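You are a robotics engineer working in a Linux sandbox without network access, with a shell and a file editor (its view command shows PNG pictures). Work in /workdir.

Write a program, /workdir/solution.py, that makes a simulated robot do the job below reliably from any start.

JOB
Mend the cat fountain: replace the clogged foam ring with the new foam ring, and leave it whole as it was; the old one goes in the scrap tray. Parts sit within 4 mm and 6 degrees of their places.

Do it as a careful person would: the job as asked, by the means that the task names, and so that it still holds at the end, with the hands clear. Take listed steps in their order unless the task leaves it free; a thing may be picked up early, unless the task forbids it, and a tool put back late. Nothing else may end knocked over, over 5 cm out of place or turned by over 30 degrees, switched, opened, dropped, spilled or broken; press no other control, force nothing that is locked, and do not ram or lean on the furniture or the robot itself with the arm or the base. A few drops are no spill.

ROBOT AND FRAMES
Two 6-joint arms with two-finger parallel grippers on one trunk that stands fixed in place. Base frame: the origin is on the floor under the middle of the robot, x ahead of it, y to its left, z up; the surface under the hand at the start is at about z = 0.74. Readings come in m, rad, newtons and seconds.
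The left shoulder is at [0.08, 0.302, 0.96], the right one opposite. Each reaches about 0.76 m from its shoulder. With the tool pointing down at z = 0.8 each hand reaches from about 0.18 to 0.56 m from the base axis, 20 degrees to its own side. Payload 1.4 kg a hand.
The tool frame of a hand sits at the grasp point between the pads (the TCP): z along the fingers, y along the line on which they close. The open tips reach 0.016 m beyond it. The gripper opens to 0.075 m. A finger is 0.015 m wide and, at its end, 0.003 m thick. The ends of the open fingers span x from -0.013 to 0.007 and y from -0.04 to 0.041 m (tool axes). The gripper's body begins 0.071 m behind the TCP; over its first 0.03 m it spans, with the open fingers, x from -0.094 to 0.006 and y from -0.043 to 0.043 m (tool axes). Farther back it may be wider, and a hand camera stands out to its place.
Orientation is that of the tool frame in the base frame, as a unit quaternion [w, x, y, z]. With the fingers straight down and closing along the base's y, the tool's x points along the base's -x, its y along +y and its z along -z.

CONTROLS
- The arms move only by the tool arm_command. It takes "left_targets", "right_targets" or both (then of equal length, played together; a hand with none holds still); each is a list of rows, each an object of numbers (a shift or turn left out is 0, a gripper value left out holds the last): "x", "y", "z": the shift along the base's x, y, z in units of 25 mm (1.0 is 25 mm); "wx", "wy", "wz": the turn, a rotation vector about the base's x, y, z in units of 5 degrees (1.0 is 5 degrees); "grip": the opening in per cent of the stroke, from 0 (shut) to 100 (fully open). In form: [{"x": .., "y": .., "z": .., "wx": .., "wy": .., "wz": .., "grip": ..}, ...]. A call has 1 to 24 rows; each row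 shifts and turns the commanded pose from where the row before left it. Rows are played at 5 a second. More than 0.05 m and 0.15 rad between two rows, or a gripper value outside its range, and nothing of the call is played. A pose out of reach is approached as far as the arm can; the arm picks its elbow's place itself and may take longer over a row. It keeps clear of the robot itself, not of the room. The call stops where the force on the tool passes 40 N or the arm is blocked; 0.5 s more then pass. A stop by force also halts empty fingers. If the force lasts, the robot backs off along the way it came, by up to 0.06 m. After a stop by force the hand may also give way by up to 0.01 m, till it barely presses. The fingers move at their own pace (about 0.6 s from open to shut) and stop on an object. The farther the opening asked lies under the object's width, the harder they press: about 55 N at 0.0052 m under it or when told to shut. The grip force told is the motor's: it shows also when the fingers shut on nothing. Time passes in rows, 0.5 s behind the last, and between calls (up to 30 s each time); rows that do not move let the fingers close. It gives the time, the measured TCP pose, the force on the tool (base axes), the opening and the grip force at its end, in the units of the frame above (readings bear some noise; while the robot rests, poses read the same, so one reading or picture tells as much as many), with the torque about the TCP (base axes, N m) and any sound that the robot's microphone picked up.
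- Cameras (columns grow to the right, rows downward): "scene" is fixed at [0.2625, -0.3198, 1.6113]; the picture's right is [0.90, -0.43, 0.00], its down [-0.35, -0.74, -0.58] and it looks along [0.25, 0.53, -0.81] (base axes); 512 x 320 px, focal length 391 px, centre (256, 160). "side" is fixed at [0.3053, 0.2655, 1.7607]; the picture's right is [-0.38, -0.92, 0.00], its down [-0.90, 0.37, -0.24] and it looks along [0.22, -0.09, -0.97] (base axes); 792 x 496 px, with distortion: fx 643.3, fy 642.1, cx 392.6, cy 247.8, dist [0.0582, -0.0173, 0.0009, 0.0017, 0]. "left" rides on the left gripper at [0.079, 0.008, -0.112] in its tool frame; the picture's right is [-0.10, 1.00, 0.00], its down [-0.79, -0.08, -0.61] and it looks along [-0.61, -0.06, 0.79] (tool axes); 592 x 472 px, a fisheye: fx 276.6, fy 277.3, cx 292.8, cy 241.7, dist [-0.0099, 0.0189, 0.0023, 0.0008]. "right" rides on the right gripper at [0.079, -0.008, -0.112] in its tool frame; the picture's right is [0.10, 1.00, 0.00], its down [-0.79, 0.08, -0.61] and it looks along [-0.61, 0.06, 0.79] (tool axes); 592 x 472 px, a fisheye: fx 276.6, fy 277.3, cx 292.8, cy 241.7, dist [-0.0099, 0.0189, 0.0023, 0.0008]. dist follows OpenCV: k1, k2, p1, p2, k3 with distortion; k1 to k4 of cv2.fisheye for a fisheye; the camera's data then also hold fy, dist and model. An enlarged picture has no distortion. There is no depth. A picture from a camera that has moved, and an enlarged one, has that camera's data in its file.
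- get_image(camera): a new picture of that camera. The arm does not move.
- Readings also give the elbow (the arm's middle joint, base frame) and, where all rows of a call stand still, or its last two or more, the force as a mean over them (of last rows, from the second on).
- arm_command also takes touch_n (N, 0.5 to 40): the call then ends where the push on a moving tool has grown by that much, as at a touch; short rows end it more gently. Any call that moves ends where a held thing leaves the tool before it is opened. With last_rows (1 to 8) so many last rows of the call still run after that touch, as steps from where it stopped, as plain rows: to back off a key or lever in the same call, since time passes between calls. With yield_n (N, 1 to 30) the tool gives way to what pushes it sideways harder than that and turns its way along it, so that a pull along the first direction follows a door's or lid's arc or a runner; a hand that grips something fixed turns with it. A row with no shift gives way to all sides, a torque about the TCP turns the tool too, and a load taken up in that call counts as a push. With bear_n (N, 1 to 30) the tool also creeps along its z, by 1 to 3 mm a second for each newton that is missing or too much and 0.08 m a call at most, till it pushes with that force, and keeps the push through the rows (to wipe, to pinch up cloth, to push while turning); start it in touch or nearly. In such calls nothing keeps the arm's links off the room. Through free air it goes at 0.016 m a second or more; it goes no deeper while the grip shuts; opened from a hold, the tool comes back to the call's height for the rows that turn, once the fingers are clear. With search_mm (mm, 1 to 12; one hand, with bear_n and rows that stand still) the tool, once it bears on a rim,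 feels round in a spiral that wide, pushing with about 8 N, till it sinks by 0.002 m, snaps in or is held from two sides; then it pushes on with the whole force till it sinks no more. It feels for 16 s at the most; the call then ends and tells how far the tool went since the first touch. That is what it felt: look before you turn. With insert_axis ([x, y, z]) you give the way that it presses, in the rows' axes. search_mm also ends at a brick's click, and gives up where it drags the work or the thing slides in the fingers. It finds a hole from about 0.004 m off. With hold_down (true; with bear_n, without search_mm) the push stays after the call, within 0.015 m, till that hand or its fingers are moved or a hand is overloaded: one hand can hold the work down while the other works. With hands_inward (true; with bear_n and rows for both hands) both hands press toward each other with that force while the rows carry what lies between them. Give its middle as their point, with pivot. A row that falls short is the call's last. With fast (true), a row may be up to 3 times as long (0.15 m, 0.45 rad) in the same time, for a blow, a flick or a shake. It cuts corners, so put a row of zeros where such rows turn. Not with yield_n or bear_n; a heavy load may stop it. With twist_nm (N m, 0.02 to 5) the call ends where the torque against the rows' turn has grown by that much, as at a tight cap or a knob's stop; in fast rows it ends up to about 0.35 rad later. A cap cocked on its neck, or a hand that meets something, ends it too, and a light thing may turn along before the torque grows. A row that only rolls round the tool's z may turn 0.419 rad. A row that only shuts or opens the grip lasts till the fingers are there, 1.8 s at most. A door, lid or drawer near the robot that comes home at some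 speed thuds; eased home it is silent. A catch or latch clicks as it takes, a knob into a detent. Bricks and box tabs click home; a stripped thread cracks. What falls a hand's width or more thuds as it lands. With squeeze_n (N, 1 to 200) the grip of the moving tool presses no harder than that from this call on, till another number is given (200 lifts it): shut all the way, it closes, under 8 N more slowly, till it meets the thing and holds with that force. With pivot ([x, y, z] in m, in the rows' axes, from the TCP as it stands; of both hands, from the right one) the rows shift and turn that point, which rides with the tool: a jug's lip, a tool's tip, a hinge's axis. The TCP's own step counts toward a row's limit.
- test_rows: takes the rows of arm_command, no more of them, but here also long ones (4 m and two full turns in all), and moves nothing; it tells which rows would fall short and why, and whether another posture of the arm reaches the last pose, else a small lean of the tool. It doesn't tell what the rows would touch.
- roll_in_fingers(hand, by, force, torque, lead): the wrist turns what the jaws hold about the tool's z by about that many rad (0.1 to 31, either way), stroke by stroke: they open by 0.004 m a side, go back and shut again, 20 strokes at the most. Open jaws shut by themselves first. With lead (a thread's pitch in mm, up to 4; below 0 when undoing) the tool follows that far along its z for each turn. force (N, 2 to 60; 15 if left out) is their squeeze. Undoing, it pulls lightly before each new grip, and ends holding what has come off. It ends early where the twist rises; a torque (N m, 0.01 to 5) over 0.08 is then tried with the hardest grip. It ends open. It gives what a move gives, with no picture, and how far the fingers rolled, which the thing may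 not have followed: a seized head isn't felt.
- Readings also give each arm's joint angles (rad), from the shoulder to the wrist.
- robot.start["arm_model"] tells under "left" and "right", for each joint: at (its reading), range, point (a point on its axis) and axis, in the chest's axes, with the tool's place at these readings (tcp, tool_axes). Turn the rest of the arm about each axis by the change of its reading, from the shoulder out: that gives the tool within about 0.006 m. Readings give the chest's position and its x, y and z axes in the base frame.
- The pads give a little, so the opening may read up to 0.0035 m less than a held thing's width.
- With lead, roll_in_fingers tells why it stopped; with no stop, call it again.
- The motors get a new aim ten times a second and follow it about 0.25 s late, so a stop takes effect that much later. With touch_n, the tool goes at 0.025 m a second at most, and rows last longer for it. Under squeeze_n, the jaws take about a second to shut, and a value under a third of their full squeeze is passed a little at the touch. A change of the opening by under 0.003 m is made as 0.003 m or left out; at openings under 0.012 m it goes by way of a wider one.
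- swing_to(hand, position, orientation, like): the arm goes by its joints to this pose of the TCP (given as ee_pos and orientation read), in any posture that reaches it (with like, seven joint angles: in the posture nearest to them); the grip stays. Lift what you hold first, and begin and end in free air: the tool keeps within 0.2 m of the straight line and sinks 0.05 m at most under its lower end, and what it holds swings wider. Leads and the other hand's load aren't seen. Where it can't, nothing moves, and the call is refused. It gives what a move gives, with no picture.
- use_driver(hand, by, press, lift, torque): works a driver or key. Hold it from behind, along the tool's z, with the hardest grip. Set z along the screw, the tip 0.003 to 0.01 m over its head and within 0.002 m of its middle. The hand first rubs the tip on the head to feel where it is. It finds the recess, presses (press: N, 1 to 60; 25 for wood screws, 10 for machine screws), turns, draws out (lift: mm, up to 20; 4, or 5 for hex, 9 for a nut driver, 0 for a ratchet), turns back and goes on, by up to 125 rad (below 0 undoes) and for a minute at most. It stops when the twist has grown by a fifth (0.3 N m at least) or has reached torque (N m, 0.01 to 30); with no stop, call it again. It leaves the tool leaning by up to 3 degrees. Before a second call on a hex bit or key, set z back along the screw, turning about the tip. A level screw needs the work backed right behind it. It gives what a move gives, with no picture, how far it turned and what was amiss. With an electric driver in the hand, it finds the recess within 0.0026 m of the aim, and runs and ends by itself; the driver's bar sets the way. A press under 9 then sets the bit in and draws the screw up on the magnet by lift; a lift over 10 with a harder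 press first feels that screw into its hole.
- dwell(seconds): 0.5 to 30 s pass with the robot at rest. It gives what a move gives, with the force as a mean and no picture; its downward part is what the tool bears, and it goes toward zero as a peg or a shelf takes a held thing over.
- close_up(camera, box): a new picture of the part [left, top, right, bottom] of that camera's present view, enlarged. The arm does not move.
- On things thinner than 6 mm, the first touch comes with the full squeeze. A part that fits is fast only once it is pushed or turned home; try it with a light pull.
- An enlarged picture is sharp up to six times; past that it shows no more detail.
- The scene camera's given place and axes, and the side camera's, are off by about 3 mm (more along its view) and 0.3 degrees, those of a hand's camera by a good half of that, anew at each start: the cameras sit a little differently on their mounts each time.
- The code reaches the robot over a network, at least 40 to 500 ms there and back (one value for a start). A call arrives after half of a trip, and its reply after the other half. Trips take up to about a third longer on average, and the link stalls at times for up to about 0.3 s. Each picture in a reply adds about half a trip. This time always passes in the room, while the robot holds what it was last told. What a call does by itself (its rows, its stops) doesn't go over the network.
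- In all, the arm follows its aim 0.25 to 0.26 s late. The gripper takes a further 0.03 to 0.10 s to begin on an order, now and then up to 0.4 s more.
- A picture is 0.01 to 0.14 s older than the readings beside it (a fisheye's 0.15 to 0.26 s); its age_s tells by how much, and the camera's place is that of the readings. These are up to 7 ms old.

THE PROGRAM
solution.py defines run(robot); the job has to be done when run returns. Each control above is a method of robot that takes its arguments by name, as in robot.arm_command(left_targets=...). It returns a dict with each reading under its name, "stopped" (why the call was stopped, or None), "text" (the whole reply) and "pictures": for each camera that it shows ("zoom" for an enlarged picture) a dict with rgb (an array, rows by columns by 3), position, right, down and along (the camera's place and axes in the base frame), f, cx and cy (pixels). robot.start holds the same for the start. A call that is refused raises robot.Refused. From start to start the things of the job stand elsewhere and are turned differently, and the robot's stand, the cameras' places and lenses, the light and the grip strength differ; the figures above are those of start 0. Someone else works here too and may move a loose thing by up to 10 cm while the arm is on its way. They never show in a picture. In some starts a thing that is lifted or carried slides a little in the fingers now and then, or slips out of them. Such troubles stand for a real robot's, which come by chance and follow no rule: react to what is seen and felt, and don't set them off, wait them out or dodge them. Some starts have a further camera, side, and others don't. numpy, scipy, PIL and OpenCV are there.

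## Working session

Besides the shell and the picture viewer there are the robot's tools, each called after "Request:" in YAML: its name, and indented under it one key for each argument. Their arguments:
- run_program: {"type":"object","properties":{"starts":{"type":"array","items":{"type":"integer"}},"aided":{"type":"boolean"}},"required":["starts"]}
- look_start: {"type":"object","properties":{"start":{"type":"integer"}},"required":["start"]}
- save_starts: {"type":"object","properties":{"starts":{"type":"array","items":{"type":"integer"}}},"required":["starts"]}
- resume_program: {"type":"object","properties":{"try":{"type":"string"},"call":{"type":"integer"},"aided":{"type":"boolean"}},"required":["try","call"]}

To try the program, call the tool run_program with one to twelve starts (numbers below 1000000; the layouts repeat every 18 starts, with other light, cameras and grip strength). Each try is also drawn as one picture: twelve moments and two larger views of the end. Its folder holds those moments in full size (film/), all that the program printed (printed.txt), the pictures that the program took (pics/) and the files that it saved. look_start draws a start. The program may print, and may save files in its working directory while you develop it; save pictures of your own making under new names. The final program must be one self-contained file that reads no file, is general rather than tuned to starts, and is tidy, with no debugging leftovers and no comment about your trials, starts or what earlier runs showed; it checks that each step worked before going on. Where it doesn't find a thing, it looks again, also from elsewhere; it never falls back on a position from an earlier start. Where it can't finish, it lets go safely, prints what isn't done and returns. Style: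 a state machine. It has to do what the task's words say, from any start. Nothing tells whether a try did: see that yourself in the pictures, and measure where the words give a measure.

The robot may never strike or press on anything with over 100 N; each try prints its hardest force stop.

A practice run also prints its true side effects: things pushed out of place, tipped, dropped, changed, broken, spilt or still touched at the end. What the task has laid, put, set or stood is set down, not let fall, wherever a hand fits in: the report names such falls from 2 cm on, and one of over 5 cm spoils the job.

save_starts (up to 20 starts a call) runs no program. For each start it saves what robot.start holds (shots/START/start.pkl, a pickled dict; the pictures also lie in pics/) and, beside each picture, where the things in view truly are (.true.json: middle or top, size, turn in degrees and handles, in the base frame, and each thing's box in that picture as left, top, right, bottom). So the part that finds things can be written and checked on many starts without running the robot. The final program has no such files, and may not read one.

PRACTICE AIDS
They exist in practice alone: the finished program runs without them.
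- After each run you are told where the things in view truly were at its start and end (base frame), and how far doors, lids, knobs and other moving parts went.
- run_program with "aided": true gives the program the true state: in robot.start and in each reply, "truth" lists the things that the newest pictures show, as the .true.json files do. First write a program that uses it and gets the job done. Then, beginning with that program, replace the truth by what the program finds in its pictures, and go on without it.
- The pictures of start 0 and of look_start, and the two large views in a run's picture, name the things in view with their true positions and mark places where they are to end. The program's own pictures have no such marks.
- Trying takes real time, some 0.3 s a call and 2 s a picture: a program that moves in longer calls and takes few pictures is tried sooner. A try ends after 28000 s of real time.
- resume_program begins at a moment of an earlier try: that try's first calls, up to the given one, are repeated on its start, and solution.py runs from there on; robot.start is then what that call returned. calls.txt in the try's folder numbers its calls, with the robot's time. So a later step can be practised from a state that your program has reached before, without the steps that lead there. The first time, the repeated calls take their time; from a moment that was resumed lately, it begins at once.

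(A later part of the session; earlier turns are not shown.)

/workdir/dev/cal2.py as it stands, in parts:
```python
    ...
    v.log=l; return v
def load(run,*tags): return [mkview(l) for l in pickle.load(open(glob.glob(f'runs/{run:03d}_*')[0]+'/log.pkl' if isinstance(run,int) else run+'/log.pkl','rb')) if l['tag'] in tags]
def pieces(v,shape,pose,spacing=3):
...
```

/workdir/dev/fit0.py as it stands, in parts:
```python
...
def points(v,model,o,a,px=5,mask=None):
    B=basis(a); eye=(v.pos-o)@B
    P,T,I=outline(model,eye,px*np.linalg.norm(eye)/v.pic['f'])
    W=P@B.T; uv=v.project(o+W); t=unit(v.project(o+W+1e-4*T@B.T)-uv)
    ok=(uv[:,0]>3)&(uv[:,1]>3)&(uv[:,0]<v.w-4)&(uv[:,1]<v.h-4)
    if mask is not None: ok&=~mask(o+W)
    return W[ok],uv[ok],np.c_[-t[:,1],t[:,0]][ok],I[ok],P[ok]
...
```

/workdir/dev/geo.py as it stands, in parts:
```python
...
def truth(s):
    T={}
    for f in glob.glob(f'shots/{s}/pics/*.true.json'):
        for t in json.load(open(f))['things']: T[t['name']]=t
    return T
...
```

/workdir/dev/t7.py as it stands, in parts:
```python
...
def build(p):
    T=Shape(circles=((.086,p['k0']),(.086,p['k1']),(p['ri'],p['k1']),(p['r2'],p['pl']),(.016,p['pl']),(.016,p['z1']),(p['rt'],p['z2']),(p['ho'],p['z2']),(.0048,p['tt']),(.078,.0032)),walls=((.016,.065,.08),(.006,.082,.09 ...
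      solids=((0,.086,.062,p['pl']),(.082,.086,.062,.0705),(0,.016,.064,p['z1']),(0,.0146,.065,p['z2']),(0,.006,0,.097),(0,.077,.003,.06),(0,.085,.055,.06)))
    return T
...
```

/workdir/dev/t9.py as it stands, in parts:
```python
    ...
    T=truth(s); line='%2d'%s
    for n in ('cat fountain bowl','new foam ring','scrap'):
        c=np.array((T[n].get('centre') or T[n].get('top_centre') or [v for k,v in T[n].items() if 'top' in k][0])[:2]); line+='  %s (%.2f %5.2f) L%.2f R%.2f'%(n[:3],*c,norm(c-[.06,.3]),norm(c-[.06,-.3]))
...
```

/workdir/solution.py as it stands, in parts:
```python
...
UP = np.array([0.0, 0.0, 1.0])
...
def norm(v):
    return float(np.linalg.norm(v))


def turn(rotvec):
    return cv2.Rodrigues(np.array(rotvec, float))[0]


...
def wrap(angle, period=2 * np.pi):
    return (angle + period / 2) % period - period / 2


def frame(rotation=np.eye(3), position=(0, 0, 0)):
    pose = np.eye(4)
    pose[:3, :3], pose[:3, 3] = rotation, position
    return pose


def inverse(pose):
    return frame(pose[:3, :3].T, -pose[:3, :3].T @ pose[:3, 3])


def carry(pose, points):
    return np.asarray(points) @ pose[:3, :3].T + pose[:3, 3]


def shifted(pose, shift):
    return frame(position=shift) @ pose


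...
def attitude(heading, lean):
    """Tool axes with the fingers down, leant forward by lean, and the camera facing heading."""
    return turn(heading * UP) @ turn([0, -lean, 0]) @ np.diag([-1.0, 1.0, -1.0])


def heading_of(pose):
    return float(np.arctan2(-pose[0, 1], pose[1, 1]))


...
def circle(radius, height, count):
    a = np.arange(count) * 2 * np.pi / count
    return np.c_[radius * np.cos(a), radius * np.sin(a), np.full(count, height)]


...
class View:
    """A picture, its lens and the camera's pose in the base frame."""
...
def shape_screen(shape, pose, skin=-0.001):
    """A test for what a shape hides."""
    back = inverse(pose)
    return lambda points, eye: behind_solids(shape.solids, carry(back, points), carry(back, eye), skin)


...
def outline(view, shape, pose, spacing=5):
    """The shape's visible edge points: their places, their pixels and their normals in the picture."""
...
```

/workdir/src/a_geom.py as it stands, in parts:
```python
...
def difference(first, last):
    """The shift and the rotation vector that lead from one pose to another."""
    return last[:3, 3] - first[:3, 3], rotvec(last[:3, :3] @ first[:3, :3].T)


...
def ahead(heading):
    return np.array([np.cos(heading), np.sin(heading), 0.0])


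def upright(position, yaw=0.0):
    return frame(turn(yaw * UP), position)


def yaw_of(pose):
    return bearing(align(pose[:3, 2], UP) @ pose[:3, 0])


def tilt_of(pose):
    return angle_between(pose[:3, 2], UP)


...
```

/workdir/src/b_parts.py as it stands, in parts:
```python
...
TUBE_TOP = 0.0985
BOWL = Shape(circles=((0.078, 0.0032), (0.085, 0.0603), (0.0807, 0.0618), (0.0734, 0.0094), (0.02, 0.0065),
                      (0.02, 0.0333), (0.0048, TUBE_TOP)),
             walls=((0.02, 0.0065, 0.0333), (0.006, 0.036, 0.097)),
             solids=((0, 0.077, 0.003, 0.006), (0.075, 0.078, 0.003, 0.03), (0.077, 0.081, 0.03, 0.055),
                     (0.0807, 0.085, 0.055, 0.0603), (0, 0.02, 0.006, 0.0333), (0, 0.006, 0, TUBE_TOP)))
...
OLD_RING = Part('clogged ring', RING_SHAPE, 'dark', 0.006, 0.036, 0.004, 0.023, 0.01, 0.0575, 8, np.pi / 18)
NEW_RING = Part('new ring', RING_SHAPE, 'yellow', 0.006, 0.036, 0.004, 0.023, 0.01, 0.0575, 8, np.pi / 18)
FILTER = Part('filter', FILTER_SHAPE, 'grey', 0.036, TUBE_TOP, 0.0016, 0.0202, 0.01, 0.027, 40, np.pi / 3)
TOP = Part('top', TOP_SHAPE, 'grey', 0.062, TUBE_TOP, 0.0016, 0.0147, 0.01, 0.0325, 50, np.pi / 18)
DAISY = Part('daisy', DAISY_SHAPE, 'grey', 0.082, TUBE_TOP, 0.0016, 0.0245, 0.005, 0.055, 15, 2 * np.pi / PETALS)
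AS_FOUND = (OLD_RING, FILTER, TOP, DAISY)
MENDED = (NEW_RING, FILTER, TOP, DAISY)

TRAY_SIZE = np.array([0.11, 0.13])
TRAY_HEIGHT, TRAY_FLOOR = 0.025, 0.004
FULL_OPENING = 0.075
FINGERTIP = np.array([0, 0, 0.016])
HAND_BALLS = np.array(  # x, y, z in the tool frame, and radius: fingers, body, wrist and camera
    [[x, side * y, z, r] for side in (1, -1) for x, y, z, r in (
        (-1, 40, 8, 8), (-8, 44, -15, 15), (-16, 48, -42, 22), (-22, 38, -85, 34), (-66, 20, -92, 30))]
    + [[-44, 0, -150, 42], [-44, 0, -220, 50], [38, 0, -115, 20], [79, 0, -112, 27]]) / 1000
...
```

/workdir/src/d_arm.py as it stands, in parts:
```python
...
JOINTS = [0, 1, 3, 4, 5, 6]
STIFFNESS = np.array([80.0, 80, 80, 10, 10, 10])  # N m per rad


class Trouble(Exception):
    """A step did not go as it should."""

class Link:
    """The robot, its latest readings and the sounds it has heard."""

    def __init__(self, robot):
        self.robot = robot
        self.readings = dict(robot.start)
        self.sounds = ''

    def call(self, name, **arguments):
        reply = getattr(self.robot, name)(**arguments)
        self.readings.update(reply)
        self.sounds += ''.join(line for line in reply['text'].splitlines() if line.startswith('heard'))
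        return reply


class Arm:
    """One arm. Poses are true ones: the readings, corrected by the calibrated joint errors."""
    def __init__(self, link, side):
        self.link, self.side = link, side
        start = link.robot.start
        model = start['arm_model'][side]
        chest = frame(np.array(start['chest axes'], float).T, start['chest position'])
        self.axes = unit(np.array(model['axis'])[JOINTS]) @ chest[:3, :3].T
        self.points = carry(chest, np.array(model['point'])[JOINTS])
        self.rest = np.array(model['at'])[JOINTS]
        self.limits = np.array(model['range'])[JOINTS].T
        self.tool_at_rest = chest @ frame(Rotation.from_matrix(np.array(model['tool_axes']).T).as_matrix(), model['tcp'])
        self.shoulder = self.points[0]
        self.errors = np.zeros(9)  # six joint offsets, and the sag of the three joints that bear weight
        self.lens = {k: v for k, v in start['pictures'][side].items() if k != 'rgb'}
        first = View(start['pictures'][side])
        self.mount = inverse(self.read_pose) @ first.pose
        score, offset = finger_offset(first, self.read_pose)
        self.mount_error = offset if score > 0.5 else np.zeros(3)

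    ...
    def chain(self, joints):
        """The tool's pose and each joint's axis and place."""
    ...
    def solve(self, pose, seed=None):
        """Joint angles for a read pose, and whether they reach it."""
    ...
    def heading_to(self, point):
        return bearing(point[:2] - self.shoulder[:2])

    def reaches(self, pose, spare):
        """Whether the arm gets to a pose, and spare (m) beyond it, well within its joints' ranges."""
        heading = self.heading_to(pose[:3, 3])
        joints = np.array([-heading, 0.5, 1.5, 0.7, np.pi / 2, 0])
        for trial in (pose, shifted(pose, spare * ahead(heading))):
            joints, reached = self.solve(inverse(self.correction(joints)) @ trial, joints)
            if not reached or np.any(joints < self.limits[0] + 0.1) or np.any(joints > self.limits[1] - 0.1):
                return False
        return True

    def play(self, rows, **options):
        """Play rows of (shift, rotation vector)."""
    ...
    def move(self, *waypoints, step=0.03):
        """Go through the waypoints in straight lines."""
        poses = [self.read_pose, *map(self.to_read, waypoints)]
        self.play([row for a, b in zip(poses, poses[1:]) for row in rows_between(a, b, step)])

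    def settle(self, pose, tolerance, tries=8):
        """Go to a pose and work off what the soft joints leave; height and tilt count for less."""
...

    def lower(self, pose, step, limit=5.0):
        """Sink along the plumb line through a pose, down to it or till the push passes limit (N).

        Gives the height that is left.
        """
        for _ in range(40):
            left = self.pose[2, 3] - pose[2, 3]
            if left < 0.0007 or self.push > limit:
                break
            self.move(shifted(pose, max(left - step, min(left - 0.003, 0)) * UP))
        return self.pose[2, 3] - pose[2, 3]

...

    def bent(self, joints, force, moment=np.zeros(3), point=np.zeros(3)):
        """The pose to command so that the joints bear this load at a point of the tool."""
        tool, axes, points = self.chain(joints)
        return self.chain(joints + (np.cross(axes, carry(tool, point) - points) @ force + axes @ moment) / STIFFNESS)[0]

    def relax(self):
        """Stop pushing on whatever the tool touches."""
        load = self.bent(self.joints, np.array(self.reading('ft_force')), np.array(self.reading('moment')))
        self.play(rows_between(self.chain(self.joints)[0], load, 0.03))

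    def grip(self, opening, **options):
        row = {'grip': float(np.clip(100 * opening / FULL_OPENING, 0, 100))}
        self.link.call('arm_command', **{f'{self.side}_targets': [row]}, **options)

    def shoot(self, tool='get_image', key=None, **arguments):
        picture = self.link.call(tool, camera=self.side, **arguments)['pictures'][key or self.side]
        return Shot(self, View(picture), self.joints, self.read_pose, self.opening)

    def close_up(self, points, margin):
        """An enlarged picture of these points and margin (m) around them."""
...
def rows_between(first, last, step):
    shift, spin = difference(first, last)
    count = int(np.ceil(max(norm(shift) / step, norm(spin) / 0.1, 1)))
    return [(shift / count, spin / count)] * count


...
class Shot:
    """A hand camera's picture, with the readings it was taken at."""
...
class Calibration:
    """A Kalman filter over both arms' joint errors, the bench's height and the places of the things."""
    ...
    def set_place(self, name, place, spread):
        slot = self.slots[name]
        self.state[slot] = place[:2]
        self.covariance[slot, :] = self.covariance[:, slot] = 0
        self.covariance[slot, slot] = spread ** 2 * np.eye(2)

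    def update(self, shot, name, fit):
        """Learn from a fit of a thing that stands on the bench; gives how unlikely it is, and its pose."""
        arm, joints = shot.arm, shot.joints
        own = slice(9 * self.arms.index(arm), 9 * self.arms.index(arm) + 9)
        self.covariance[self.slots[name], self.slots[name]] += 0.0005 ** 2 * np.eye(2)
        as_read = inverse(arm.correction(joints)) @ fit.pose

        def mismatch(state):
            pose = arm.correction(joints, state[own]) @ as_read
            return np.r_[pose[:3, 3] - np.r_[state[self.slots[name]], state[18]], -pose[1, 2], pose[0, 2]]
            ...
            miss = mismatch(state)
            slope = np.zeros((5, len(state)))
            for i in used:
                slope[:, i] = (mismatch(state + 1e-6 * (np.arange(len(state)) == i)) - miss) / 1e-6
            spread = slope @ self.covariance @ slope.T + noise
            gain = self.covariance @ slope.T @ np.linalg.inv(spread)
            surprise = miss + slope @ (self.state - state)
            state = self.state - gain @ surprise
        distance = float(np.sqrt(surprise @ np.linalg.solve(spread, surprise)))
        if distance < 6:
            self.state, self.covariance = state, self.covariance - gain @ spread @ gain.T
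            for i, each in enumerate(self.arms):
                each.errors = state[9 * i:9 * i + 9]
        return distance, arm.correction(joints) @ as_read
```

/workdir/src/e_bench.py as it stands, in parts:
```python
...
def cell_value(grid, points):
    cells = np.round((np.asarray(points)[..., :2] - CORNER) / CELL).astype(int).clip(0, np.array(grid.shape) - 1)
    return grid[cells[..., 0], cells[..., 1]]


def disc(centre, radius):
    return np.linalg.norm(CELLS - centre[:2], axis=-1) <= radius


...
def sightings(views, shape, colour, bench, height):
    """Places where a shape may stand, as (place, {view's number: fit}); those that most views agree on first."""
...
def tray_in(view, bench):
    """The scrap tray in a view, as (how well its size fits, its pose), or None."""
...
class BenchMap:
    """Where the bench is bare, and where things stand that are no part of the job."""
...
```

```bash
cd /workdir && cat > src/f_scene.py <<'E'


# ---------------------------------------------------------------- what is where

FOUNTAIN = 'fountain'
BENCH_HEIGHT = 0.74
CLEAR_FIT, FAINT_FIT = 0.42, 0.3


@dataclass
class Hold:
    arm: Arm
    part: Part
    grip: np.ndarray  # the part's pose in the tool frame

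    @property
    def pose(self):
        return self.arm.pose @ self.grip

    def tool_for(self, pose):
        return pose @ inverse(self.grip)


def slack_for(reach):
    return reach * np.array([1, 1, 0.4, 2])


def hull(shape, pose):
    return carry(pose, np.vstack([circle(shape.radius, z, 12) for z in (0, shape.height)]))


class Scene:
    """What is known about the things of the job, and the ways to see them."""

    def __init__(self, arms):
        things = (FOUNTAIN, OLD_RING, *MENDED)
        self.calibration = Calibration(arms, things, BENCH_HEIGHT)
        self.stack = list(AS_FOUND)  # the parts in the bowl, bottom first
        self.loose = [NEW_RING]  # the parts that stand on the bench
        self.yaw = dict.fromkeys(things, 0.0)
        self.hold = self.tray = self.map = None

    @property
    def bench(self):
        return self.calibration.bench

    def place(self, thing):
        if thing in self.stack:
            return self.calibration.place(FOUNTAIN) + thing.seat * UP
        return self.calibration.place(thing)

    def pose(self, thing):
        return upright(self.place(thing), self.yaw[thing])

    def shape(self, thing):
        if thing == FOUNTAIN:
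            return stack((BOWL, 0), *((part.shape, part.seat) for part in self.stack))
        return thing.shape

    def cylinders(self, but=()):
        """The things on the bench, as (centre, radius, height)."""
        found = [(self.place(part), part.shape.radius, part.shape.height) for part in self.loose if part not in but]
        if FOUNTAIN not in but:
            found += [(self.place(FOUNTAIN), TOP.shape.radius, TOP.seat + 0.01),
                      (self.place(FOUNTAIN), DAISY.shape.radius, self.shape(FOUNTAIN).height + 0.003)]
        if self.tray is not None and TRAY not in but:
            found.append((self.tray[:3, 3], norm(TRAY_SIZE) / 2 - 0.005, TRAY_HEIGHT))
        return found

    def view_of(self, shot, thing):
        """A shot's view, with the other things as screens."""
        view = shot.view
        if self.hold and self.hold.part != thing:
            view.screens.append(shape_screen(self.hold.part.shape, self.hold.pose, -0.002))
        if thing in self.stack:
            others = stack((BOWL, 0), *((part.shape, part.seat) for part in self.stack if part != thing))
            view.screens.append(shape_screen(others, self.pose(FOUNTAIN), 3e-4))
        elif thing in self.loose:
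            view.screens.append(shape_screen(self.shape(FOUNTAIN), self.pose(FOUNTAIN)))
        return view

    def measure(self, shot, thing, reach, least):
        """Fit a thing on the bench in a shot and learn from it. Gives its place as seen from there, or None."""
        fit = locate(self.view_of(shot, thing), self.shape(thing), self.pose(thing), reach, slack_for(reach))
        if fit.score < least:
            return None
        for spread in (None, 0.03):
            if spread:
                self.calibration.set_place(thing, fit.pose[:3, 3], spread)
            accepted, pose = self.calibration.update(shot, thing, fit)
            if accepted:
                if self.shape(thing).petals:
                    self.yaw[thing] += wrap(yaw_of(pose) - self.yaw[thing], thing.symmetry)
                return pose[:3, 3]
        return None

    def observe(self, arm, thing):
        """Look at a thing on the bench, ever more widely. Gives its place as seen from the hand."""
        for reach, least in ((0.012, CLEAR_FIT), (0.04, CLEAR_FIT), (0.04, FAINT_FIT)):
            if least == CLEAR_FIT:
                shot = arm.close_up(hull(self.shape(thing), self.pose(thing)), reach)
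            place = self.measure(shot, thing, reach, least)
            if place is not None:
                return place
        raise Missing(thing)

    def seated_pose(self, arm, part):
        """Look at a part in the fountain. Gives its pose as seen from its seat, or None."""
        shot = arm.close_up(hull(self.shape(FOUNTAIN), self.pose(FOUNTAIN)), 0.012)
        fountain = self.measure(shot, FOUNTAIN, 0.012, FAINT_FIT)
        if fountain is None:
            return None
        seat = upright(fountain + part.seat * UP, self.yaw[part])
        fit = locate(self.view_of(shot, part), part.shape, seat, 0.006, np.array([0.005, 0.005, 0.004, 0.05]))
        return inverse(seat) @ fit.pose if fit.score > FAINT_FIT else None

    def look_in_hand(self):
        """Measure how the held part sits in the fingers."""
        hold = self.hold
        shot = hold.arm.close_up(hull(hold.part.shape, hold.pose), 0.012)
        fit = locate(shot.view, hold.part.shape, hold.pose, 0.01, np.array([0.005, 0.005, 0.005, 0.1]))
        if fit.score < FAINT_FIT:
            raise Trouble(f'the {hold.part.name} is not seen in the hand')
        hold.grip = inverse(hold.arm.pose) @ fit.pose

    def find(self, thing, shots, fixed):
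        """Search wide pictures for a thing on the bench."""
        shape = self.shape(thing)
        colour, height = ('grey', TOP.seat) if thing == FOUNTAIN else (thing.colour, shape.height / 2)
        views = [shot.view for shot in shots] + fixed
        for place, fits in sightings(views, shape, colour, self.bench, height):
            if thing != FOUNTAIN and any(norm((place - c)[:2]) < r for c, r, _ in self.cylinders([thing])):
                continue
            surest = max(fits, key=lambda number: (number >= len(shots), fits[number].score))
            self.calibration.set_place(thing, fits[surest].pose[:3, 3], 0.01 if surest >= len(shots) else 0.04)
            for shot in shots:
                self.measure(shot, thing, 0.04, FAINT_FIT)
            return True
        return False

    def find_tray(self, views):
        found = [tray for tray in (tray_in(view, self.bench) for view in views) if tray]
        if found:
            self.tray = min(found, key=lambda tray: tray[0])[1]
        return bool(found)
E
cat > src/g_plan.py <<'E'


# ---------------------------------------------------------------- planning

LEANS = np.radians([20, 12, 28, 35, 42, 49])
SWINGS = np.radians([0, 15, -15, 30, -30, 50, -50, 70, -70])
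HOVER = 0.04  # of the TCP over a thing's top


def grasp_pose(part, place, heading, lean):
    axes = attitude(heading, lean)
    return frame(axes, place + part.hold * UP - axes @ [-0.003, 0, part.depth])


@dataclass
class Route:
    """How a part is taken, and the spot where it is parked if it does not go straight to its end."""
    arm: Arm
    heading: float
    lean: float
    spot: np.ndarray = None


class Planner:
    """Chooses hand poses, paths and parking spots that are within reach and clear of everything."""

    def __init__(self, scene, left, right):
        self.scene, self.left, self.right = scene, left, right

    def clearance(self, tool, but=(), load=None):
        """The gap (m) that the hand, and the part it carries, leave to the things on the bench."""
        scene = self.scene
        centres, radii = carry(tool, HAND_BALLS[:, :3]), HAND_BALLS[:, 3]
        gaps = [(centres[:, 2] - scene.bench - radii)[radii > 0.018]]
        if load:
            rim = carry(tool @ load.grip, circle(load.part.shape.radius, 0, 12))
            centres, radii = np.vstack([centres, rim, rim.mean(0)]), np.r_[radii, np.zeros(13)]
        things = [(np.linalg.norm((centres - c)[:, :2], axis=1) - r, h) for c, r, h in scene.cylinders(but)]
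        if scene.map:
            things.append((cell_value(scene.map.gap, centres), UNKNOWN_HEIGHT))
        for aside, height in things:
            gaps.append(np.hypot(aside.clip(0), (centres[:, 2] - scene.bench - height).clip(0)) - radii)
        return min(gap.min() for gap in gaps)

    def path(self, start, goal):
        """Waypoints that lead to the goal over everything in the way."""
        for level in min(start[2, 3], goal[2, 3]) + np.arange(0, 0.2, 0.015):
            first, last = (shifted(pose, max(level - pose[2, 3], 0) * UP) for pose in (start, goal))
            shift, spin = difference(first, last)
            between = (frame(turn(t * spin) @ first[:3, :3], first[:3, 3] + t * shift) for t in np.linspace(0, 1, 20))
            if all(self.clearance(pose, load=self.scene.hold) > 0.012 for pose in between):
                break
        return first, last, goal

    def workable(self, arm, tool, but, rise):
        """Whether the hand has room at a pose and can come down to it from rise (m) above."""
        return (self.clearance(tool, but) > 0.008 and arm.reaches(tool, 0.012)
                and arm.reaches(shifted(tool, rise * UP), 0.005))

    def heading_at(self, arm, part, place, lean, within=None):
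        """A heading for the hand that holds a part at a place, or None."""
        rise = TUBE_TOP + 0.02 - part.seat if within == FOUNTAIN else 0.05
        for heading in arm.heading_to(place) + SWINGS:
            if self.workable(arm, grasp_pose(part, place, heading, lean), (part, within), rise):
                return heading
        return None

    def end_of(self, arm, part, lean):
        """Where a part ends and the hand's heading there, or None if it can't get there like this."""
        scene = self.scene
        if part == OLD_RING:
            middle = scene.tray[:3, 3] + TRAY_FLOOR * UP
            shorts = (0, 0.008, 0.016) if lean == max(LEANS) else (0,)
            ends = [(middle - short * ahead(arm.heading_to(middle)), TRAY) for short in shorts]
        else:
            ends = [(scene.place(FOUNTAIN) + part.seat * UP, FOUNTAIN)] * (arm is self.left)
        for place, within in ends:
            heading = self.heading_at(arm, part, place, lean, within)
            if heading is not None:
                return place, heading
        return None

    def ways_to_take(self, part, place, within):
        for lean in LEANS:
            for arm in (self.left,) if within else (self.left, self.right):
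                heading = self.heading_at(arm, part, place, lean, within)
                if heading is not None:
                    yield Route(arm, heading, lean)

    def direct(self, part, place, within=None):
        """A route from a place straight to the part's end, or None."""
        return next((way for way in self.ways_to_take(part, place, within)
                     if self.end_of(way.arm, part, way.lean)), None)

    def route(self, part, park):
        """How to take a part, and where to park it if it is to be parked or can't go straight to its end."""
        source = part, self.scene.place(part), FOUNTAIN if part in self.scene.stack else None
        route = None if park else self.direct(*source)
        if route:
            return route
        for way in self.ways_to_take(*source):
            way.spot = self.spot(way.arm, part, way.lean)
            if way.spot is not None:
                return way
        raise Trouble(f'no way was found to move the {part.name}')

    def spots(self, part, taken):
        """Free places for a part, the handiest first."""
        scene = self.scene
        room = scene.map.room - 0.01
        for centre, radius, _ in scene.cylinders([part]) + taken:
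            room = np.minimum(room, np.linalg.norm(CELLS - centre[:2], axis=-1) - radius - 0.015)
        spare = room - max(part.shape.radius, 0.04)
        goal = scene.tray[:2, 3] if part == OLD_RING else scene.place(FOUNTAIN)[:2]
        reach = np.min([np.linalg.norm(CELLS - arm.shoulder[:2], axis=-1) for arm in (self.left, self.right)], axis=0)
        cost = np.linalg.norm(CELLS - goal, axis=-1) + abs(reach - 0.42) - 4 * spare.clip(None, 0.025)
        cost[(spare < 0) | (reach > 0.62)] = np.inf
        for _ in range(40):
            cell = np.unravel_index(cost.argmin(), cost.shape)
            if np.isinf(cost[cell]):
                return
            yield np.r_[CELLS[cell], scene.bench]
            cost[disc(CELLS[cell], 0.03)] = np.inf

    def spot(self, arm, part, lean):
        """A place to park a part, from which it can go on to its end; room is left for larger parts."""
        larger = [other for other in (TOP, FILTER) if other in self.scene.stack and other != part]
        taken = []
        for each in (*larger, part):
            place = next((place for place in self.spots(each, taken)
                          if self.heading_at(arm, each, place, lean) is not None and self.direct(each, place)), None)
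            if place is None:
                return None
            taken.append((place, max(each.shape.radius, 0.04), each.shape.height))
        return place

    def fitting_yaw(self, hold, home):
        """The yaw to give a held part in the fountain: the one it had, or one that looks the same."""
        arm, part = hold.arm, hold.part
        place = self.scene.place(FOUNTAIN) + part.seat * UP
        radial = yaw_of(hold.pose) + wrap(arm.heading_to(place) - heading_of(arm.pose))
        home = radial if home is None else radial + wrap(home - radial)
        alike = sorted(home + part.symmetry * np.arange(-18, 19), key=lambda yaw: abs(yaw - radial))
        for yaw in [home] * (abs(home - radial) < 1) + alike[:9]:
            if self.workable(arm, hold.tool_for(upright(place, yaw)), [FOUNTAIN], TUBE_TOP + 0.02 - part.seat):
                return yaw
        raise Trouble(f'the {part.name} cannot be brought over the fountain')

    def prying_axes(self):
        """The hand's heading and axes for spreading its fingers between the top and the daisy."""
        place = self.scene.place(FOUNTAIN)
        for heading in self.left.heading_to(place) + np.radians([0, 20, -20, 40, -40, 60, -60, 80, -80]):
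            for roll in (1, -1):
                axes = attitude(heading, np.radians(66)) @ turn(roll * np.pi / 2 * UP)
                poses = [frame(axes, place - back * ahead(heading) + up * UP) for back, up in ((0.04, 0.09), (0.1, 0.115))]
                if all(self.workable(self.left, pose, [FOUNTAIN], 0.04) for pose in poses):
                    return heading, axes
        raise Trouble('the hand finds no room beside the daisy')
E
cat > src/h_job.py <<'E'


# ---------------------------------------------------------------- the job

class State(Enum):
    SURVEY = 'survey'
    LOOSEN = 'loosen'
    TAKE = 'take'
    PARK = 'park'
    SCRAP = 'scrap'
    FIT = 'fit'
    PRESS = 'press'
    CHECK = 'check'
    RECOVER = 'recover'
    DONE = 'done'


class Job:
    """The state machine. Each state's method checks its own result and gives the next state."""

    def __init__(self, robot):
        self.link = Link(robot)
        self.left, self.right = Arm(self.link, 'left'), Arm(self.link, 'right')
        self.scene = Scene([self.left, self.right])
        self.planner = Planner(self.scene, self.left, self.right)
        self.home_yaw = {}
        self.latched, self.scrapped = True, False
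        self.busy = self.route = self.trouble = None

    def run(self):
        state = State.SURVEY
        while state is not State.DONE:
            try:
                state = getattr(self, state.value)()
            except Trouble as trouble:
                self.trouble, state = trouble, State.RECOVER

    def next_part(self):
        """The part to move next, and whether it only has to get out of the way."""
        stack = self.scene.stack
        if tuple(stack) != MENDED[:len(stack)]:
            return stack[-1], stack[-1] != OLD_RING
        if not self.scrapped:
            return OLD_RING, False
        return (MENDED[len(stack)] if len(stack) < len(MENDED) else None), False

    def next_state(self):
        part, _ = self.next_part()
        if self.scene.hold:
            if self.route.spot is not None:
                return State.PARK
            return State.SCRAP if self.scene.hold.part == OLD_RING else State.FIT
        if part is None:
            return State.CHECK if self.latched else State.PRESS
        return State.LOOSEN if self.latched else State.TAKE

    # ---- motions that several states share

    def travel(self, arm, goal):
        if self.busy not in (None, arm):
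            self.withdraw(self.busy)
        self.busy = arm
        arm.move(*self.planner.path(arm.pose, goal))

    def withdraw(self, arm):
        rest = frame(attitude(0, 0.5), [0.22, np.sign(arm.shoulder[1]) * 0.36, self.scene.bench + 0.26])
        arm.move(*self.planner.path(arm.pose, rest))
        self.busy = None

    def hover(self, arm, thing, heading, lean, above=HOVER):
        """Bring the hand over a thing on the bench and look at it."""
        top = self.scene.place(thing) + self.scene.shape(thing).height * UP
        self.travel(arm, frame(attitude(heading, lean), top + above * UP))
        return self.scene.observe(arm, thing)

    def release(self, opening=FULL_OPENING):
        hold, self.scene.hold = self.scene.hold, None
        self.scene.yaw[hold.part] = yaw_of(hold.pose)
        hold.arm.relax()
        hold.arm.grip(opening)

    def rise_over(self, arm, height):
        """Lift the TCP to the hovering height over a thing that is so high."""
        arm.lift(self.scene.bench + height + HOVER - arm.pose[2, 3], 0.02)

    # ---- the states

    def survey(self):
        scene, left = self.scene, self.left
        shots, fixed = [left.shoot(), self.right.shoot()], []
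        self.right.move(frame(attitude(0, 0.5), [0.22, -0.36, scene.bench + 0.26]))
        for heading in np.radians([60, 25, -10, -45]):
            left.move(frame(attitude(heading, 0.1), np.r_[left.shoulder[:2], scene.bench + 0.26] + 0.27 * ahead(heading)))
            shots.append(left.shoot())
            if abs(heading) > 0.7:
                fixed += [View(self.link.call('get_image', camera=name)['pictures'][name])
                          for name in ('scene', 'side') if name in self.link.robot.start['pictures']]
        self.busy = left
        if not scene.find(FOUNTAIN, shots, fixed):
            raise Trouble('the fountain was not found')
        views = [shot.view for shot in shots] + fixed
        if not scene.find_tray(views):
            raise Trouble('the scrap tray was not found')
        if not scene.find(NEW_RING, shots, fixed):
            raise Trouble('the new ring was not found')
        scene.map = BenchMap(views, scene.bench, scene.cylinders())
        return self.next_state()

    def loosen(self):
        """Pop the daisy's push fit by spreading the fingers under it, as a pull would lift the whole fountain."""
        scene, arm = self.scene, self.left
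        for above in (0.09, 0.05):
            self.hover(arm, FOUNTAIN, arm.heading_to(scene.place(FOUNTAIN)), np.radians(15), above)
        if not self.home_yaw:
            seen = scene.seated_pose(arm, DAISY)
            scene.yaw[DAISY] += 0 if seen is None else wrap(yaw_of(seen), DAISY.symmetry)
            self.home_yaw = {part: scene.yaw[part] for part in (FILTER, TOP, DAISY)}
        heading, axes = self.planner.prying_axes()
        forward = ahead(heading)
        arm.move(frame(axes, scene.place(FOUNTAIN) - 0.08 * forward + 0.15 * UP))
        arm.grip(0, squeeze_n=200)
        arm.settle(frame(axes, scene.place(FOUNTAIN) - 0.075 * forward + 0.105 * UP), 0.002)
        tips = scene.observe(arm, FOUNTAIN) - 0.0245 * forward + DAISY.seat * UP
        arm.settle(frame(axes, tips - axes @ FINGERTIP), 0.001)
        self.link.sounds = ''
        for opening in (0.02, 0.026, 0.029, 0.032, 0.035, 0.038, 0.041):
            arm.grip(opening)
            if 'pop' in self.link.sounds:
                self.latched = False
                break
        arm.grip(0)
        back = shifted(arm.pose, -0.06 * axes[:, 2])
        arm.move(back, shifted(back, 0.04 * UP))
        if self.latched:
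            raise Trouble('the daisy did not come loose')
        return self.next_state()

    def take(self):
        scene = self.scene
        part, park = self.next_part()
        self.route = route = self.planner.route(part, park)
        arm, seated = route.arm, part in scene.stack
        base, height = (FOUNTAIN, part.seat) if seated else (part, 0)
        arm.grip(FULL_OPENING)
        place = self.hover(arm, base, route.heading, route.lean)
        if seated and part == DAISY:
            seen = scene.seated_pose(arm, DAISY)
            scene.yaw[DAISY] += 0 if seen is None else wrap(yaw_of(seen), DAISY.symmetry)
        arm.settle(grasp_pose(part, place + (height + 0.025) * UP, route.heading, route.lean), 0.002)
        place = scene.observe(arm, base) + height * UP
        grasp = grasp_pose(part, place, route.heading, route.lean)
        if arm.lower(grasp, 0.01) > 0.003:
            raise Trouble(f'the fingers did not get down to the {part.name}')
        arm.settle(grasp, 0.0015, 3)
        arm.grip(0, squeeze_n=part.squeeze)
        if abs(arm.opening - part.width) > 0.005:
            raise Trouble(f'the fingers did not close on the {part.name}')
        scene.hold = Hold(arm, part, inverse(arm.pose) @ upright(place, scene.yaw[part]))
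        (scene.stack if seated else scene.loose).remove(part)
        arm.lift(TUBE_TOP + 0.018 - part.seat if seated else 0.025)
        scene.look_in_hand()
        return self.next_state()

    def set_down(self, place, heading):
        """Stand the held part at a place."""
        hold = self.scene.hold
        yaw = yaw_of(hold.pose) + wrap(heading - heading_of(hold.arm.pose))
        self.travel(hold.arm, hold.tool_for(upright(place + 0.04 * UP, yaw)))
        self.scene.look_in_hand()
        hold.arm.settle(hold.tool_for(upright(place + 0.02 * UP, yaw)), 0.002, 4)
        if hold.arm.lower(hold.tool_for(upright(place - 0.005 * UP, yaw)), 0.006) > 0.012:
            raise Trouble(f'something is in the way of the {hold.part.name}')

    def park(self):
        scene, route = self.scene, self.route
        arm, part = scene.hold.arm, scene.hold.part
        self.set_down(route.spot, self.planner.heading_at(arm, part, route.spot, route.lean))
        scene.calibration.set_place(part, scene.hold.pose[:3, 3], 0.01)
        self.release()
        scene.loose.append(part)
        self.rise_over(arm, part.shape.height)
        scene.observe(arm, part)
        return self.next_state()

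    def scrap(self):
        scene, arm = self.scene, self.scene.hold.arm
        self.set_down(*self.planner.end_of(arm, OLD_RING, self.route.lean))
        scene.calibration.set_place(OLD_RING, scene.hold.pose[:3, 3], 0.01)
        self.release(0.067)
        self.rise_over(arm, OLD_RING.shape.height + TRAY_FLOOR)
        self.scrapped = True
        return self.next_state()

    def fit(self):
        scene, hold = self.scene, self.scene.hold
        arm, part = hold.arm, hold.part
        yaw = self.planner.fitting_yaw(hold, self.home_yaw.get(part))

        def tool_at(height):
            return hold.tool_for(upright(place + height * UP, yaw))

        place = scene.place(FOUNTAIN)
        self.travel(arm, tool_at(TUBE_TOP + 0.02))
        for offset in [np.zeros(3)] * 2 + list(circle(0.0018, 0, 6)):
            for _ in range(4):
                scene.look_in_hand()
                place = scene.observe(arm, FOUNTAIN) + offset
                shift, spin = difference(arm.pose, tool_at(part.entry + 0.005))
                if norm(shift[:2]) < part.play / 2 and abs(shift[2]) < 0.004 and norm(spin) < 0.015:
                    break
                arm.settle(tool_at(part.entry + 0.005), part.play / 2, 5)
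            if arm.lower(tool_at(part.entry - 0.008), 0.004) < 0.003:
                break
            arm.relax()
            arm.lift(0.006)
        else:
            raise Trouble(f'the {part.name} does not go on')
        place = np.r_[hold.pose[:2, 3], place[2]]
        if arm.lower(tool_at(part.seat - 0.002), 0.008) > 0.008:
            raise Trouble(f'the {part.name} sticks on its way down')
        self.release()
        scene.stack.append(part)
        self.rise_over(arm, scene.shape(FOUNTAIN).height)
        seen = scene.seated_pose(arm, part)
        if seen is None or norm(seen[:3, 3]) > 0.004 or tilt_of(seen) > 0.08:
            raise Trouble(f'the {part.name} does not sit right')
        return self.next_state()

    def press(self):
        """Push the daisy home with a fingertip on each side of its spout."""
        scene, arm = self.scene, self.left
        heading = arm.heading_to(scene.place(FOUNTAIN))
        axes = attitude(heading, np.radians(12))
        arm.grip(0.026)
        place = self.hover(arm, FOUNTAIN, heading, np.radians(12))
        arm.settle(frame(axes, place + 0.128 * UP - axes @ FINGERTIP), 0.0015)
        place = scene.observe(arm, FOUNTAIN)
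        arm.lower(frame(axes, place + 0.1115 * UP - axes @ FINGERTIP), 0.006)
        joints, self.link.sounds = arm.joints, ''
        for force in range(0, 40, 2):
            poses = [arm.bent(joints, -newtons * UP, point=FINGERTIP) for newtons in (force, force + 1, force + 2)]
            try:
                arm.play([difference(a, b) for a, b in zip(poses, poses[1:])])
            except Trouble:
                break
            if 'snap' in self.link.sounds:
                arm.play(rows_between(poses[-1], arm.chain(joints)[0], 0.012))
                break
        self.latched = 'snap' in self.link.sounds
        arm.relax()
        self.rise_over(arm, scene.shape(FOUNTAIN).height + 0.015)
        if not self.latched:
            raise Trouble('the daisy did not snap home')
        return self.next_state()

    def check(self):
        self.withdraw(self.left)
        return State.DONE

    def recover(self):
        print('Not done:', self.trouble)
        return State.DONE


def run(robot):
    Job(robot).run()
E
python3 - <<'E'
import re
p='/workdir/src/d_arm.py'; s=open(p).read()
s=s.replace('''class Link:''','''class Missing(Trouble):
    """A thing is not where it was."""

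    def __init__(self, thing):
        super().__init__(f'the {getattr(thing, "name", thing)} is not where it was')
        self.thing = thing


class Link:''')
s=s.replace('''        self.shoulder = self.points[0]
''','''        self.shoulder = self.points[0]
        self.span = np.linalg.norm(np.diff(self.points[1:5], axis=0), axis=1).sum()
        self.wrist = carry(inverse(self.tool_at_rest), self.points[4])
''')
s=s.replace('''        joints = np.array([-heading, 0.5, 1.5, 0.7, np.pi / 2, 0])
''','''        if norm(carry(pose, self.wrist) - self.points[1]) > self.span + 0.05:
            return False
        joints = np.array([-heading, 0.5, 1.5, 0.7, np.pi / 2, 0])
''')
a=s.index('    def lower('); b=s.index('    def bent(')
s=s[:a]+'''    def lower(self, pose, step):
        """Sink along the plumb line through a pose, down to it or onto what is in the way. Gives the height left."""
        left, lead = self.pose[2, 3] - pose[2, 3], 0
        while left > 0.0007 and lead < PATIENCE and self.push < 12:
            aim = max(left - step, min(left - 0.003, 0))
            self.move(shifted(pose, aim * UP))
            left = self.pose[2, 3] - pose[2, 3]
            lead = max(lead + left - aim, 0)
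        return left

    def lift(self, height, step=0.01):
        """Rise along the plumb line, unless something holds the tool down."""
        start, risen, lead = self.pose, 0, 0
        while risen < height - 0.003:
            if lead > 2.5 * PATIENCE or -self.push > 12:
                raise Trouble('something holds the hand down')
            aim = min(risen + step, height + 0.002)
            self.move(shifted(start, aim * UP))
            risen = self.pose[2, 3] - start[2, 3]
            lead += aim - risen

'''+s[b:]
s=s.replace('''# N m per rad
''','''# N m per rad
PATIENCE = 0.018  # how far a command may run ahead of the tool before it counts as held up
''')
s=s.replace('''gives how unlikely it is, and its pose."""''','''gives whether it was credible, and its pose."""''')
s=s.replace('''        distance = float(np.sqrt(surprise @ np.linalg.solve(spread, surprise)))
        if distance < 6:''','''        credible = surprise @ np.linalg.solve(spread, surprise) < 6 ** 2
        if credible:''').replace("return distance, arm.correction","return credible, arm.correction")
open(p,'w').write(s)
p='/workdir/src/b_parts.py'; s=open(p).read()
s=s.replace("TRAY_SIZE = ","TRAY = 'scrap tray'\nTRAY_SIZE = ")
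open(p,'w').write(s)
E
cat > dev/build.sh <<'E'
#!/bin/bash
cd /workdir
python3 - "$@" <<'P'
import sys,glob
s='\n\n\n'.join(open(f).read().strip('\n') for f in sorted(glob.glob('src/[a-z]_*.py')))+'\n'
open('dev/clean.py','w').write(s)
for extra in sys.argv[1:]: s+='\n'+open(f'dev/{extra}.py').read()
compile(s,'solution.py','exec'); open('solution.py','w').write(s); print(len(s.splitlines()),'lines')
P
E
chmod +x dev/build.sh
cat > dev/probe.py <<'E'
# ---- probe (development only)
import pickle, time, traceback
np.set_printoptions(precision=4,suppress=True,linewidth=200)
LOG=[]; _J=[]; _N=[0]
def _note(*a):
    line=' '.join(str(x) for x in a); LOG.append(dict(kind='note',text=line,n=_N[0])); return line
_call=Link.call
def _logged(self,name,**kw):
    try: r=_call(self,name,**kw)
    except Exception as e:
        print(_note('REFUSED',name,repr(e)[:200])); raise
    _N[0]+=1
    e=dict(kind='call',n=_N[0],name=name,args=kw,r={k:v for k,v in r.items() if k!='pictures'})
    if _J: e['pose']={a.side:a.pose for a in (_J[0].left,_J[0].right)}
    pics=r.get('pictures') or {}
    e['pics']={k:dict(p,rgb=cv2.imencode('.png',np.ascontiguousarray(p['rgb']))[1]) for k,p in pics.items()}
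    LOG.append(e)
    heard=[l for l in r['text'].splitlines() if l.startswith('heard')]
    if r['stopped'] or heard: print(_note('  #%d'%_N[0],r['stopped'] or '',*heard))
    return r
Link.call=_logged
_locate=locate
def locate(view,shape,expected,reach,slack):
    fit=_locate(view,shape,expected,reach,slack)
    LOG.append(dict(kind='fit',n=_N[0],lens=view.lens,cam=view.pose,shape=dict(shape.__dict__),expected=expected,reach=reach,slack=slack,pose=fit.pose,score=fit.score,points=fit.points,px=outline(view,shape,fit.pose)[1] if fit.points else np.zeros((0,2))))
    return fit
def _wrap_state(name):
    f=getattr(Job,name)
    def g(self):
        sc=self.scene; part=sc.hold.part if sc.hold else self.next_part()[0]
        t=time.process_time(); n=_N[0]; _note('STATE',name,getattr(part,'name',''))
        try: return f(self)
        except Trouble as e:
            print(_note('  TROUBLE #%d'%_N[0],e)); raise
        finally:
            r=self.route
            print(_note('%s %s #%d-%d t%.0f cpu%.1f'%(name,getattr(part,'name',''),n,_N[0],self.link.readings['clock'],time.process_time()-t),
                  '%s h%.0f l%.0f %s'%(r.arm.side,np.degrees(r.heading),np.degrees(r.lean),'' if r.spot is None else r.spot[:2]) if name=='take' and r else ''))
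    setattr(Job,name,g)
for _s in State:
    if _s is not State.DONE: _wrap_state(_s.value)
def run(robot):
    try:
        job=Job(robot); _J.append(job); job.run()
    except Exception: traceback.print_exc(); print(traceback.format_exc()[-1500:])
    finally:
        if _J:
            sc=job.scene; LOG.append(dict(kind='end',n=_N[0],state=sc.calibration.state,map=None if not sc.map else (sc.map.room,sc.map.gap),tray=sc.tray))
        LOG.append(dict(kind='start',n=0,start={k:v for k,v in robot.start.items()}))
        pickle.dump(LOG,open('log.pkl','wb'))
E
dev/build.sh probe && cat > dev/lib.py <<'E'
import sys,pickle,glob
sys.path.insert(0,'/workdir/dev')
exec(open('/workdir/dev/clean.py').read())
np.set_printoptions(precision=4,suppress=True,linewidth=200)
def grid(ims,n=3,out='/workdir/pics/a.png',k=1):
    h=max(i.shape[0] for i in ims); w=max(i.shape[1] for i in ims)
    ims=[cv2.copyMakeBorder(i,0,h-i.shape[0],0,w-i.shape[1],0) for i in ims]
    while len(ims)%n: ims.append(0*ims[0])
    im=np.vstack([np.hstack(ims[i:i+n]) for i in range(0,len(ims),n)])
    cv2.imwrite(out,cv2.resize(im,None,fx=k,fy=k,interpolation=cv2.INTER_AREA))
def rundir(r):
    r=str(r); return glob.glob(f'/workdir/runs/{int(r.split(":")[0]):03d}_start{r.split(":")[1] if ":" in r else "*"}')[0]
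def log(r): return pickle.load(open(rundir(r)+'/log.pkl','rb'))
def pic(e):
    p=next(iter(e['pics'].values())); return dict(p,rgb=cv2.imdecode(p['rgb'],1))
def pics(L): return {e['n']:e for e in L if e['kind']=='call' and e['pics']}
def annotated(L,n,dots=True):
    p=pic(pics(L)[n]); im=np.ascontiguousarray(p['rgb'][:,:,::-1]); txt='#%d'%n
    for f in L:
        if f['kind']=='fit' and f['n']>=n and f['lens']['position']==p['position'] and f['lens']['cx']==p['cx'] and f['n']<n+30 and (f['n']==n or 'model' in p or n<20):
            txt+=' %.2f'%f['score']
            if dots and f['score']>.2:
                for u in f['px']: cv2.circle(im,tuple(np.round(u*8).astype(int)),6,(0,0,255),-1,cv2.LINE_AA,3)
    cv2.putText(im,txt,(4,18),0,.6,(255,0,0),2); return im
E
python3 - <<'E'
exec(open('/workdir/dev/lib.py').read())
from geo import start,truth
import time
class R: pass
for s in range(18):
    r=R(); r.start=start(s); T=truth(s); t=time.time()
    j=Job(r); sc=j.scene; P=r.start['pictures']
    shots=[Shot(a,View(P[a.side]),a.joints,a.read_pose,a.opening) for a in (j.left,j.right)]
    fixed=[View(P[k]) for k in ('scene','side')]
    a=sc.find(FOUNTAIN,shots,fixed); b=sc.find_tray([x.view for x in shots]+fixed); c=sc.find(NEW_RING,shots,fixed)
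    print(s,a,b,c,1e3*(sc.place(FOUNTAIN)[:2]-T['cat fountain bowl']['centre'][:2]).round(3),1e3*(sc.place(NEW_RING)[:2]-T['new foam ring']['centre'][:2]).round(3),b and 1e3*(sc.tray[:2,3]-T['scrap']['top'][:2]).round(3),round(time.time()-t,1))
E
```

```text
1496 lines
0 True True True [ 1. -1.] [-2.  1.] [ 7. -3.] 4.7
1 True True True [ 1. -1.] [0. 2.] [-4.  1.] 4.6
2 True True True [2. 1.] [-1.  1.] [-3. -0.] 4.3
3 True True True [-1. -3.] [-1. -1.] [ 2. -2.] 4.2
4 True True True [-1. -5.] [-8. -1.] [-8. -5.] 4.1
5 True True True [-1.  3.] [2. 1.] [-1.  5.] 4.4
6 True True True [ 9. -1.] [-3.  2.] [8. 3.] 4.0
7 True True True [1. 2.] [-8.  8.] [  3. -12.] 4.4
8 True True True [-0.  0.] [ 2. -1.] [-6. 10.] 4.5
9 True True True [-0. -4.] [-6.  2.] [-3. -2.] 4.2
10 True True True [ 1. -3.] [ 0. -2.] [ 7. -5.] 4.5
11 True True True [ 4. -2.] [2. 1.] [3. 3.] 4.6
12 True True True [-6.  2.] [-4.  2.] [-1.  0.] 4.0
13 True True True [-4. -2.] [-4. -0.] [ 0. -1.] 4.4
14 True True True [0. 7.] [1. 6.] [28.  0.] 4.7
15 True True True [ 0. -2.] [2. 3.] [-8. -2.] 4.3
16 True True True [6. 1.] [6. 3.] [8. 8.] 4.0
17 True True True [ 2. -3.] [ 2. -4.] [-2. -2.] 4.6
```

Request:
run_program:
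  starts: [0]
  aided: true

```text
start 0: the program ran to its end; ended at 195 s after 192 calls; force stops 0; side effects: cf foam is still touched; picture: runs/015_start0/film.png
truly, at the start (base frame, m): cat fountain bowl middle [0.553, 0.295, 0.789], turned -77.0 degrees; new foam ring middle [0.422, 0.055, 0.754], turned 4.0 degrees; fountain top middle [0.553, 0.295, 0.812], turned -77.0 degrees; daisy spout middle [0.553, 0.295, 0.839], turned -77.0 degrees; scrap top [0.525, -0.06, 0.744], turned -90.0 degrees; scrap tray middle [0.525, -0.06, 0.752], turned -90.0 degrees; label middle [0.479, -0.25, 0.815], turned -90.0 degrees; label feeder middle [0.516, -0.25, 0.777], turned -90.0 degrees
truly, at the end (base frame, m): cat fountain bowl middle [0.553, 0.295, 0.789], turned -77.0 degrees; new foam ring middle [0.422, 0.056, 0.754], turned 5.0 degrees; carbon filter middle [0.459, 0.454, 0.751], turned -54.0 degrees; fountain top middle [0.392, 0.187, 0.75], turned -86.0 degrees; daisy spout middle [0.398, 0.323, 0.756], turned -65.0 degrees; clogged foam ring middle [0.526, -0.069, 0.758], turned -114.0 degrees; scrap top [0.527, -0.063, 0.744], turned -90.0 degrees; scrap tray middle [0.527, -0.063, 0.752], turned -90.0 degrees; mailer left front ear middle [0.343, -0.487, 0.741], turned to -0.0 degrees (shut 90.0, open 0.0); label middle [0.479, -0.25, 0.815], turned -90.0 degrees; label feeder middle [0.516, -0.25, 0.777], turned -90.0 degrees; mailer left inner wall middle [0.44, -0.396, 0.741], turned to 0.0 degrees (shut 90.0, open 0.0); mailer left wall top middle [0.44, -0.435, 0.741], turned to -0.0 degrees (shut 90.0, open 0.0); mailer left outer wall middle [0.44, -0.475, 0.741], turned to 0.0 degrees (shut 90.0, open 0.0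); mailer front wall middle [0.342, -0.61, 0.741], turned to 0.0 degrees (shut 90.0, open 0.0); mailer middle [0.44, -0.61, 0.741], turned -90.0 degrees
truly, parts that move: mailer left front ear turns from 90 (shut) to 0 (open) degrees: -0 at the start, -0 to -0 on the way, -0 at the end; mailer left inner wall turns from 90 (shut) to 0 (open) degrees: 0 at the start, 0 to 0 on the way, 0 at the end; mailer left wall top turns from 90 (shut) to 0 (open) degrees: -0 at the start, -0 to -0 on the way, -0 at the end; mailer left outer wall turns from 90 (shut) to 0 (open) degrees: 0 at the start, 0 to 0 on the way, 0 at the end; mailer front wall turns from 90 (shut) to 0 (open) degrees: 0 at the start, 0 to 0 on the way, 0 at the end; mailer left back ear turns from 90 (shut) to 0 (open) degrees: 0 at the start, 0 to 0 on the way, 0 at the end
survey daisy #0-15 t13 cpu11.3 
  #32  heard: pop
loosen daisy #15-34 t48 cpu2.2 
take daisy #34-54 t69 cpu2.2 left h-0 l20 [0.385 0.325]
park daisy #54-68 t81 cpu1.0 
take top #68-86 t96 cpu1.2 left h-0 l20 [0.385 0.19 ]
park top #86-103 t112 cpu0.7 
take filter #103-126 t133 cpu1.2 left h-0 l20 [0.45  0.455]
park filter #126-140 t146 cpu0.7 
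take clogged ring #140-165 t168 cpu1.3 left h-0 l28 
scrap clogged ring #165-180 t183 cpu0.4 
  TROUBLE #192 the fingers did not close on the new ring
take new ring #180-192 t195 cpu0.8 left h-34 l20 
Not done: the fingers did not close on the new ring
recover new ring #192-192 t195 cpu0.0
```

```bash
cd /workdir
python3 - <<'E'
exec(open('/workdir/dev/lib.py').read())
L=log(15)
for e in L:
    if e['kind']=='call' and 160<=e['n']:
        r=e['r']; print(e['n'],e['name'],e['pose']['left'][:3,3],r['left_ft_force'],r['left_opening'],r['left_gripper_force'],{k:v for k,v in e['args'].items() if 'targets' not in k}, [row.get('grip') for row in e['args'].get('left_targets',[]) if 'grip' in row])
    if e['kind']=='fit' and e['n']>=160: print('   fit',round(e['score'],2),e['points'],e['pose'][:3,3],np.degrees(tilt_of(e['pose'])).round(1))
print([(e['n'],round(e['score'],2)) for e in L if e['kind']=='fit' and e['n']>15])
E
```

```text
160 arm_command [0.5419 0.2936 0.8482] [0.0, -0.2, -2.1] 0.0559 6.4 {} []
161 arm_command [0.5415 0.2939 0.8582] [2.9, -1.0, -2.0] 0.0559 6.5 {} []
162 arm_command [0.5421 0.294  0.8685] [0.2, -0.9, -1.5] 0.0559 7.3 {} []
163 arm_command [0.5417 0.294  0.879 ] [-1.0, 0.4, -0.8] 0.0559 6.9 {} []
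164 arm_command [0.5415 0.294  0.8885] [-1.4, 0.1, -0.9] 0.0559 6.1 {} []Traceback (most recent call last):
  File "<stdin>", line 5, in <module>
KeyError: 'left_ft_force'
```

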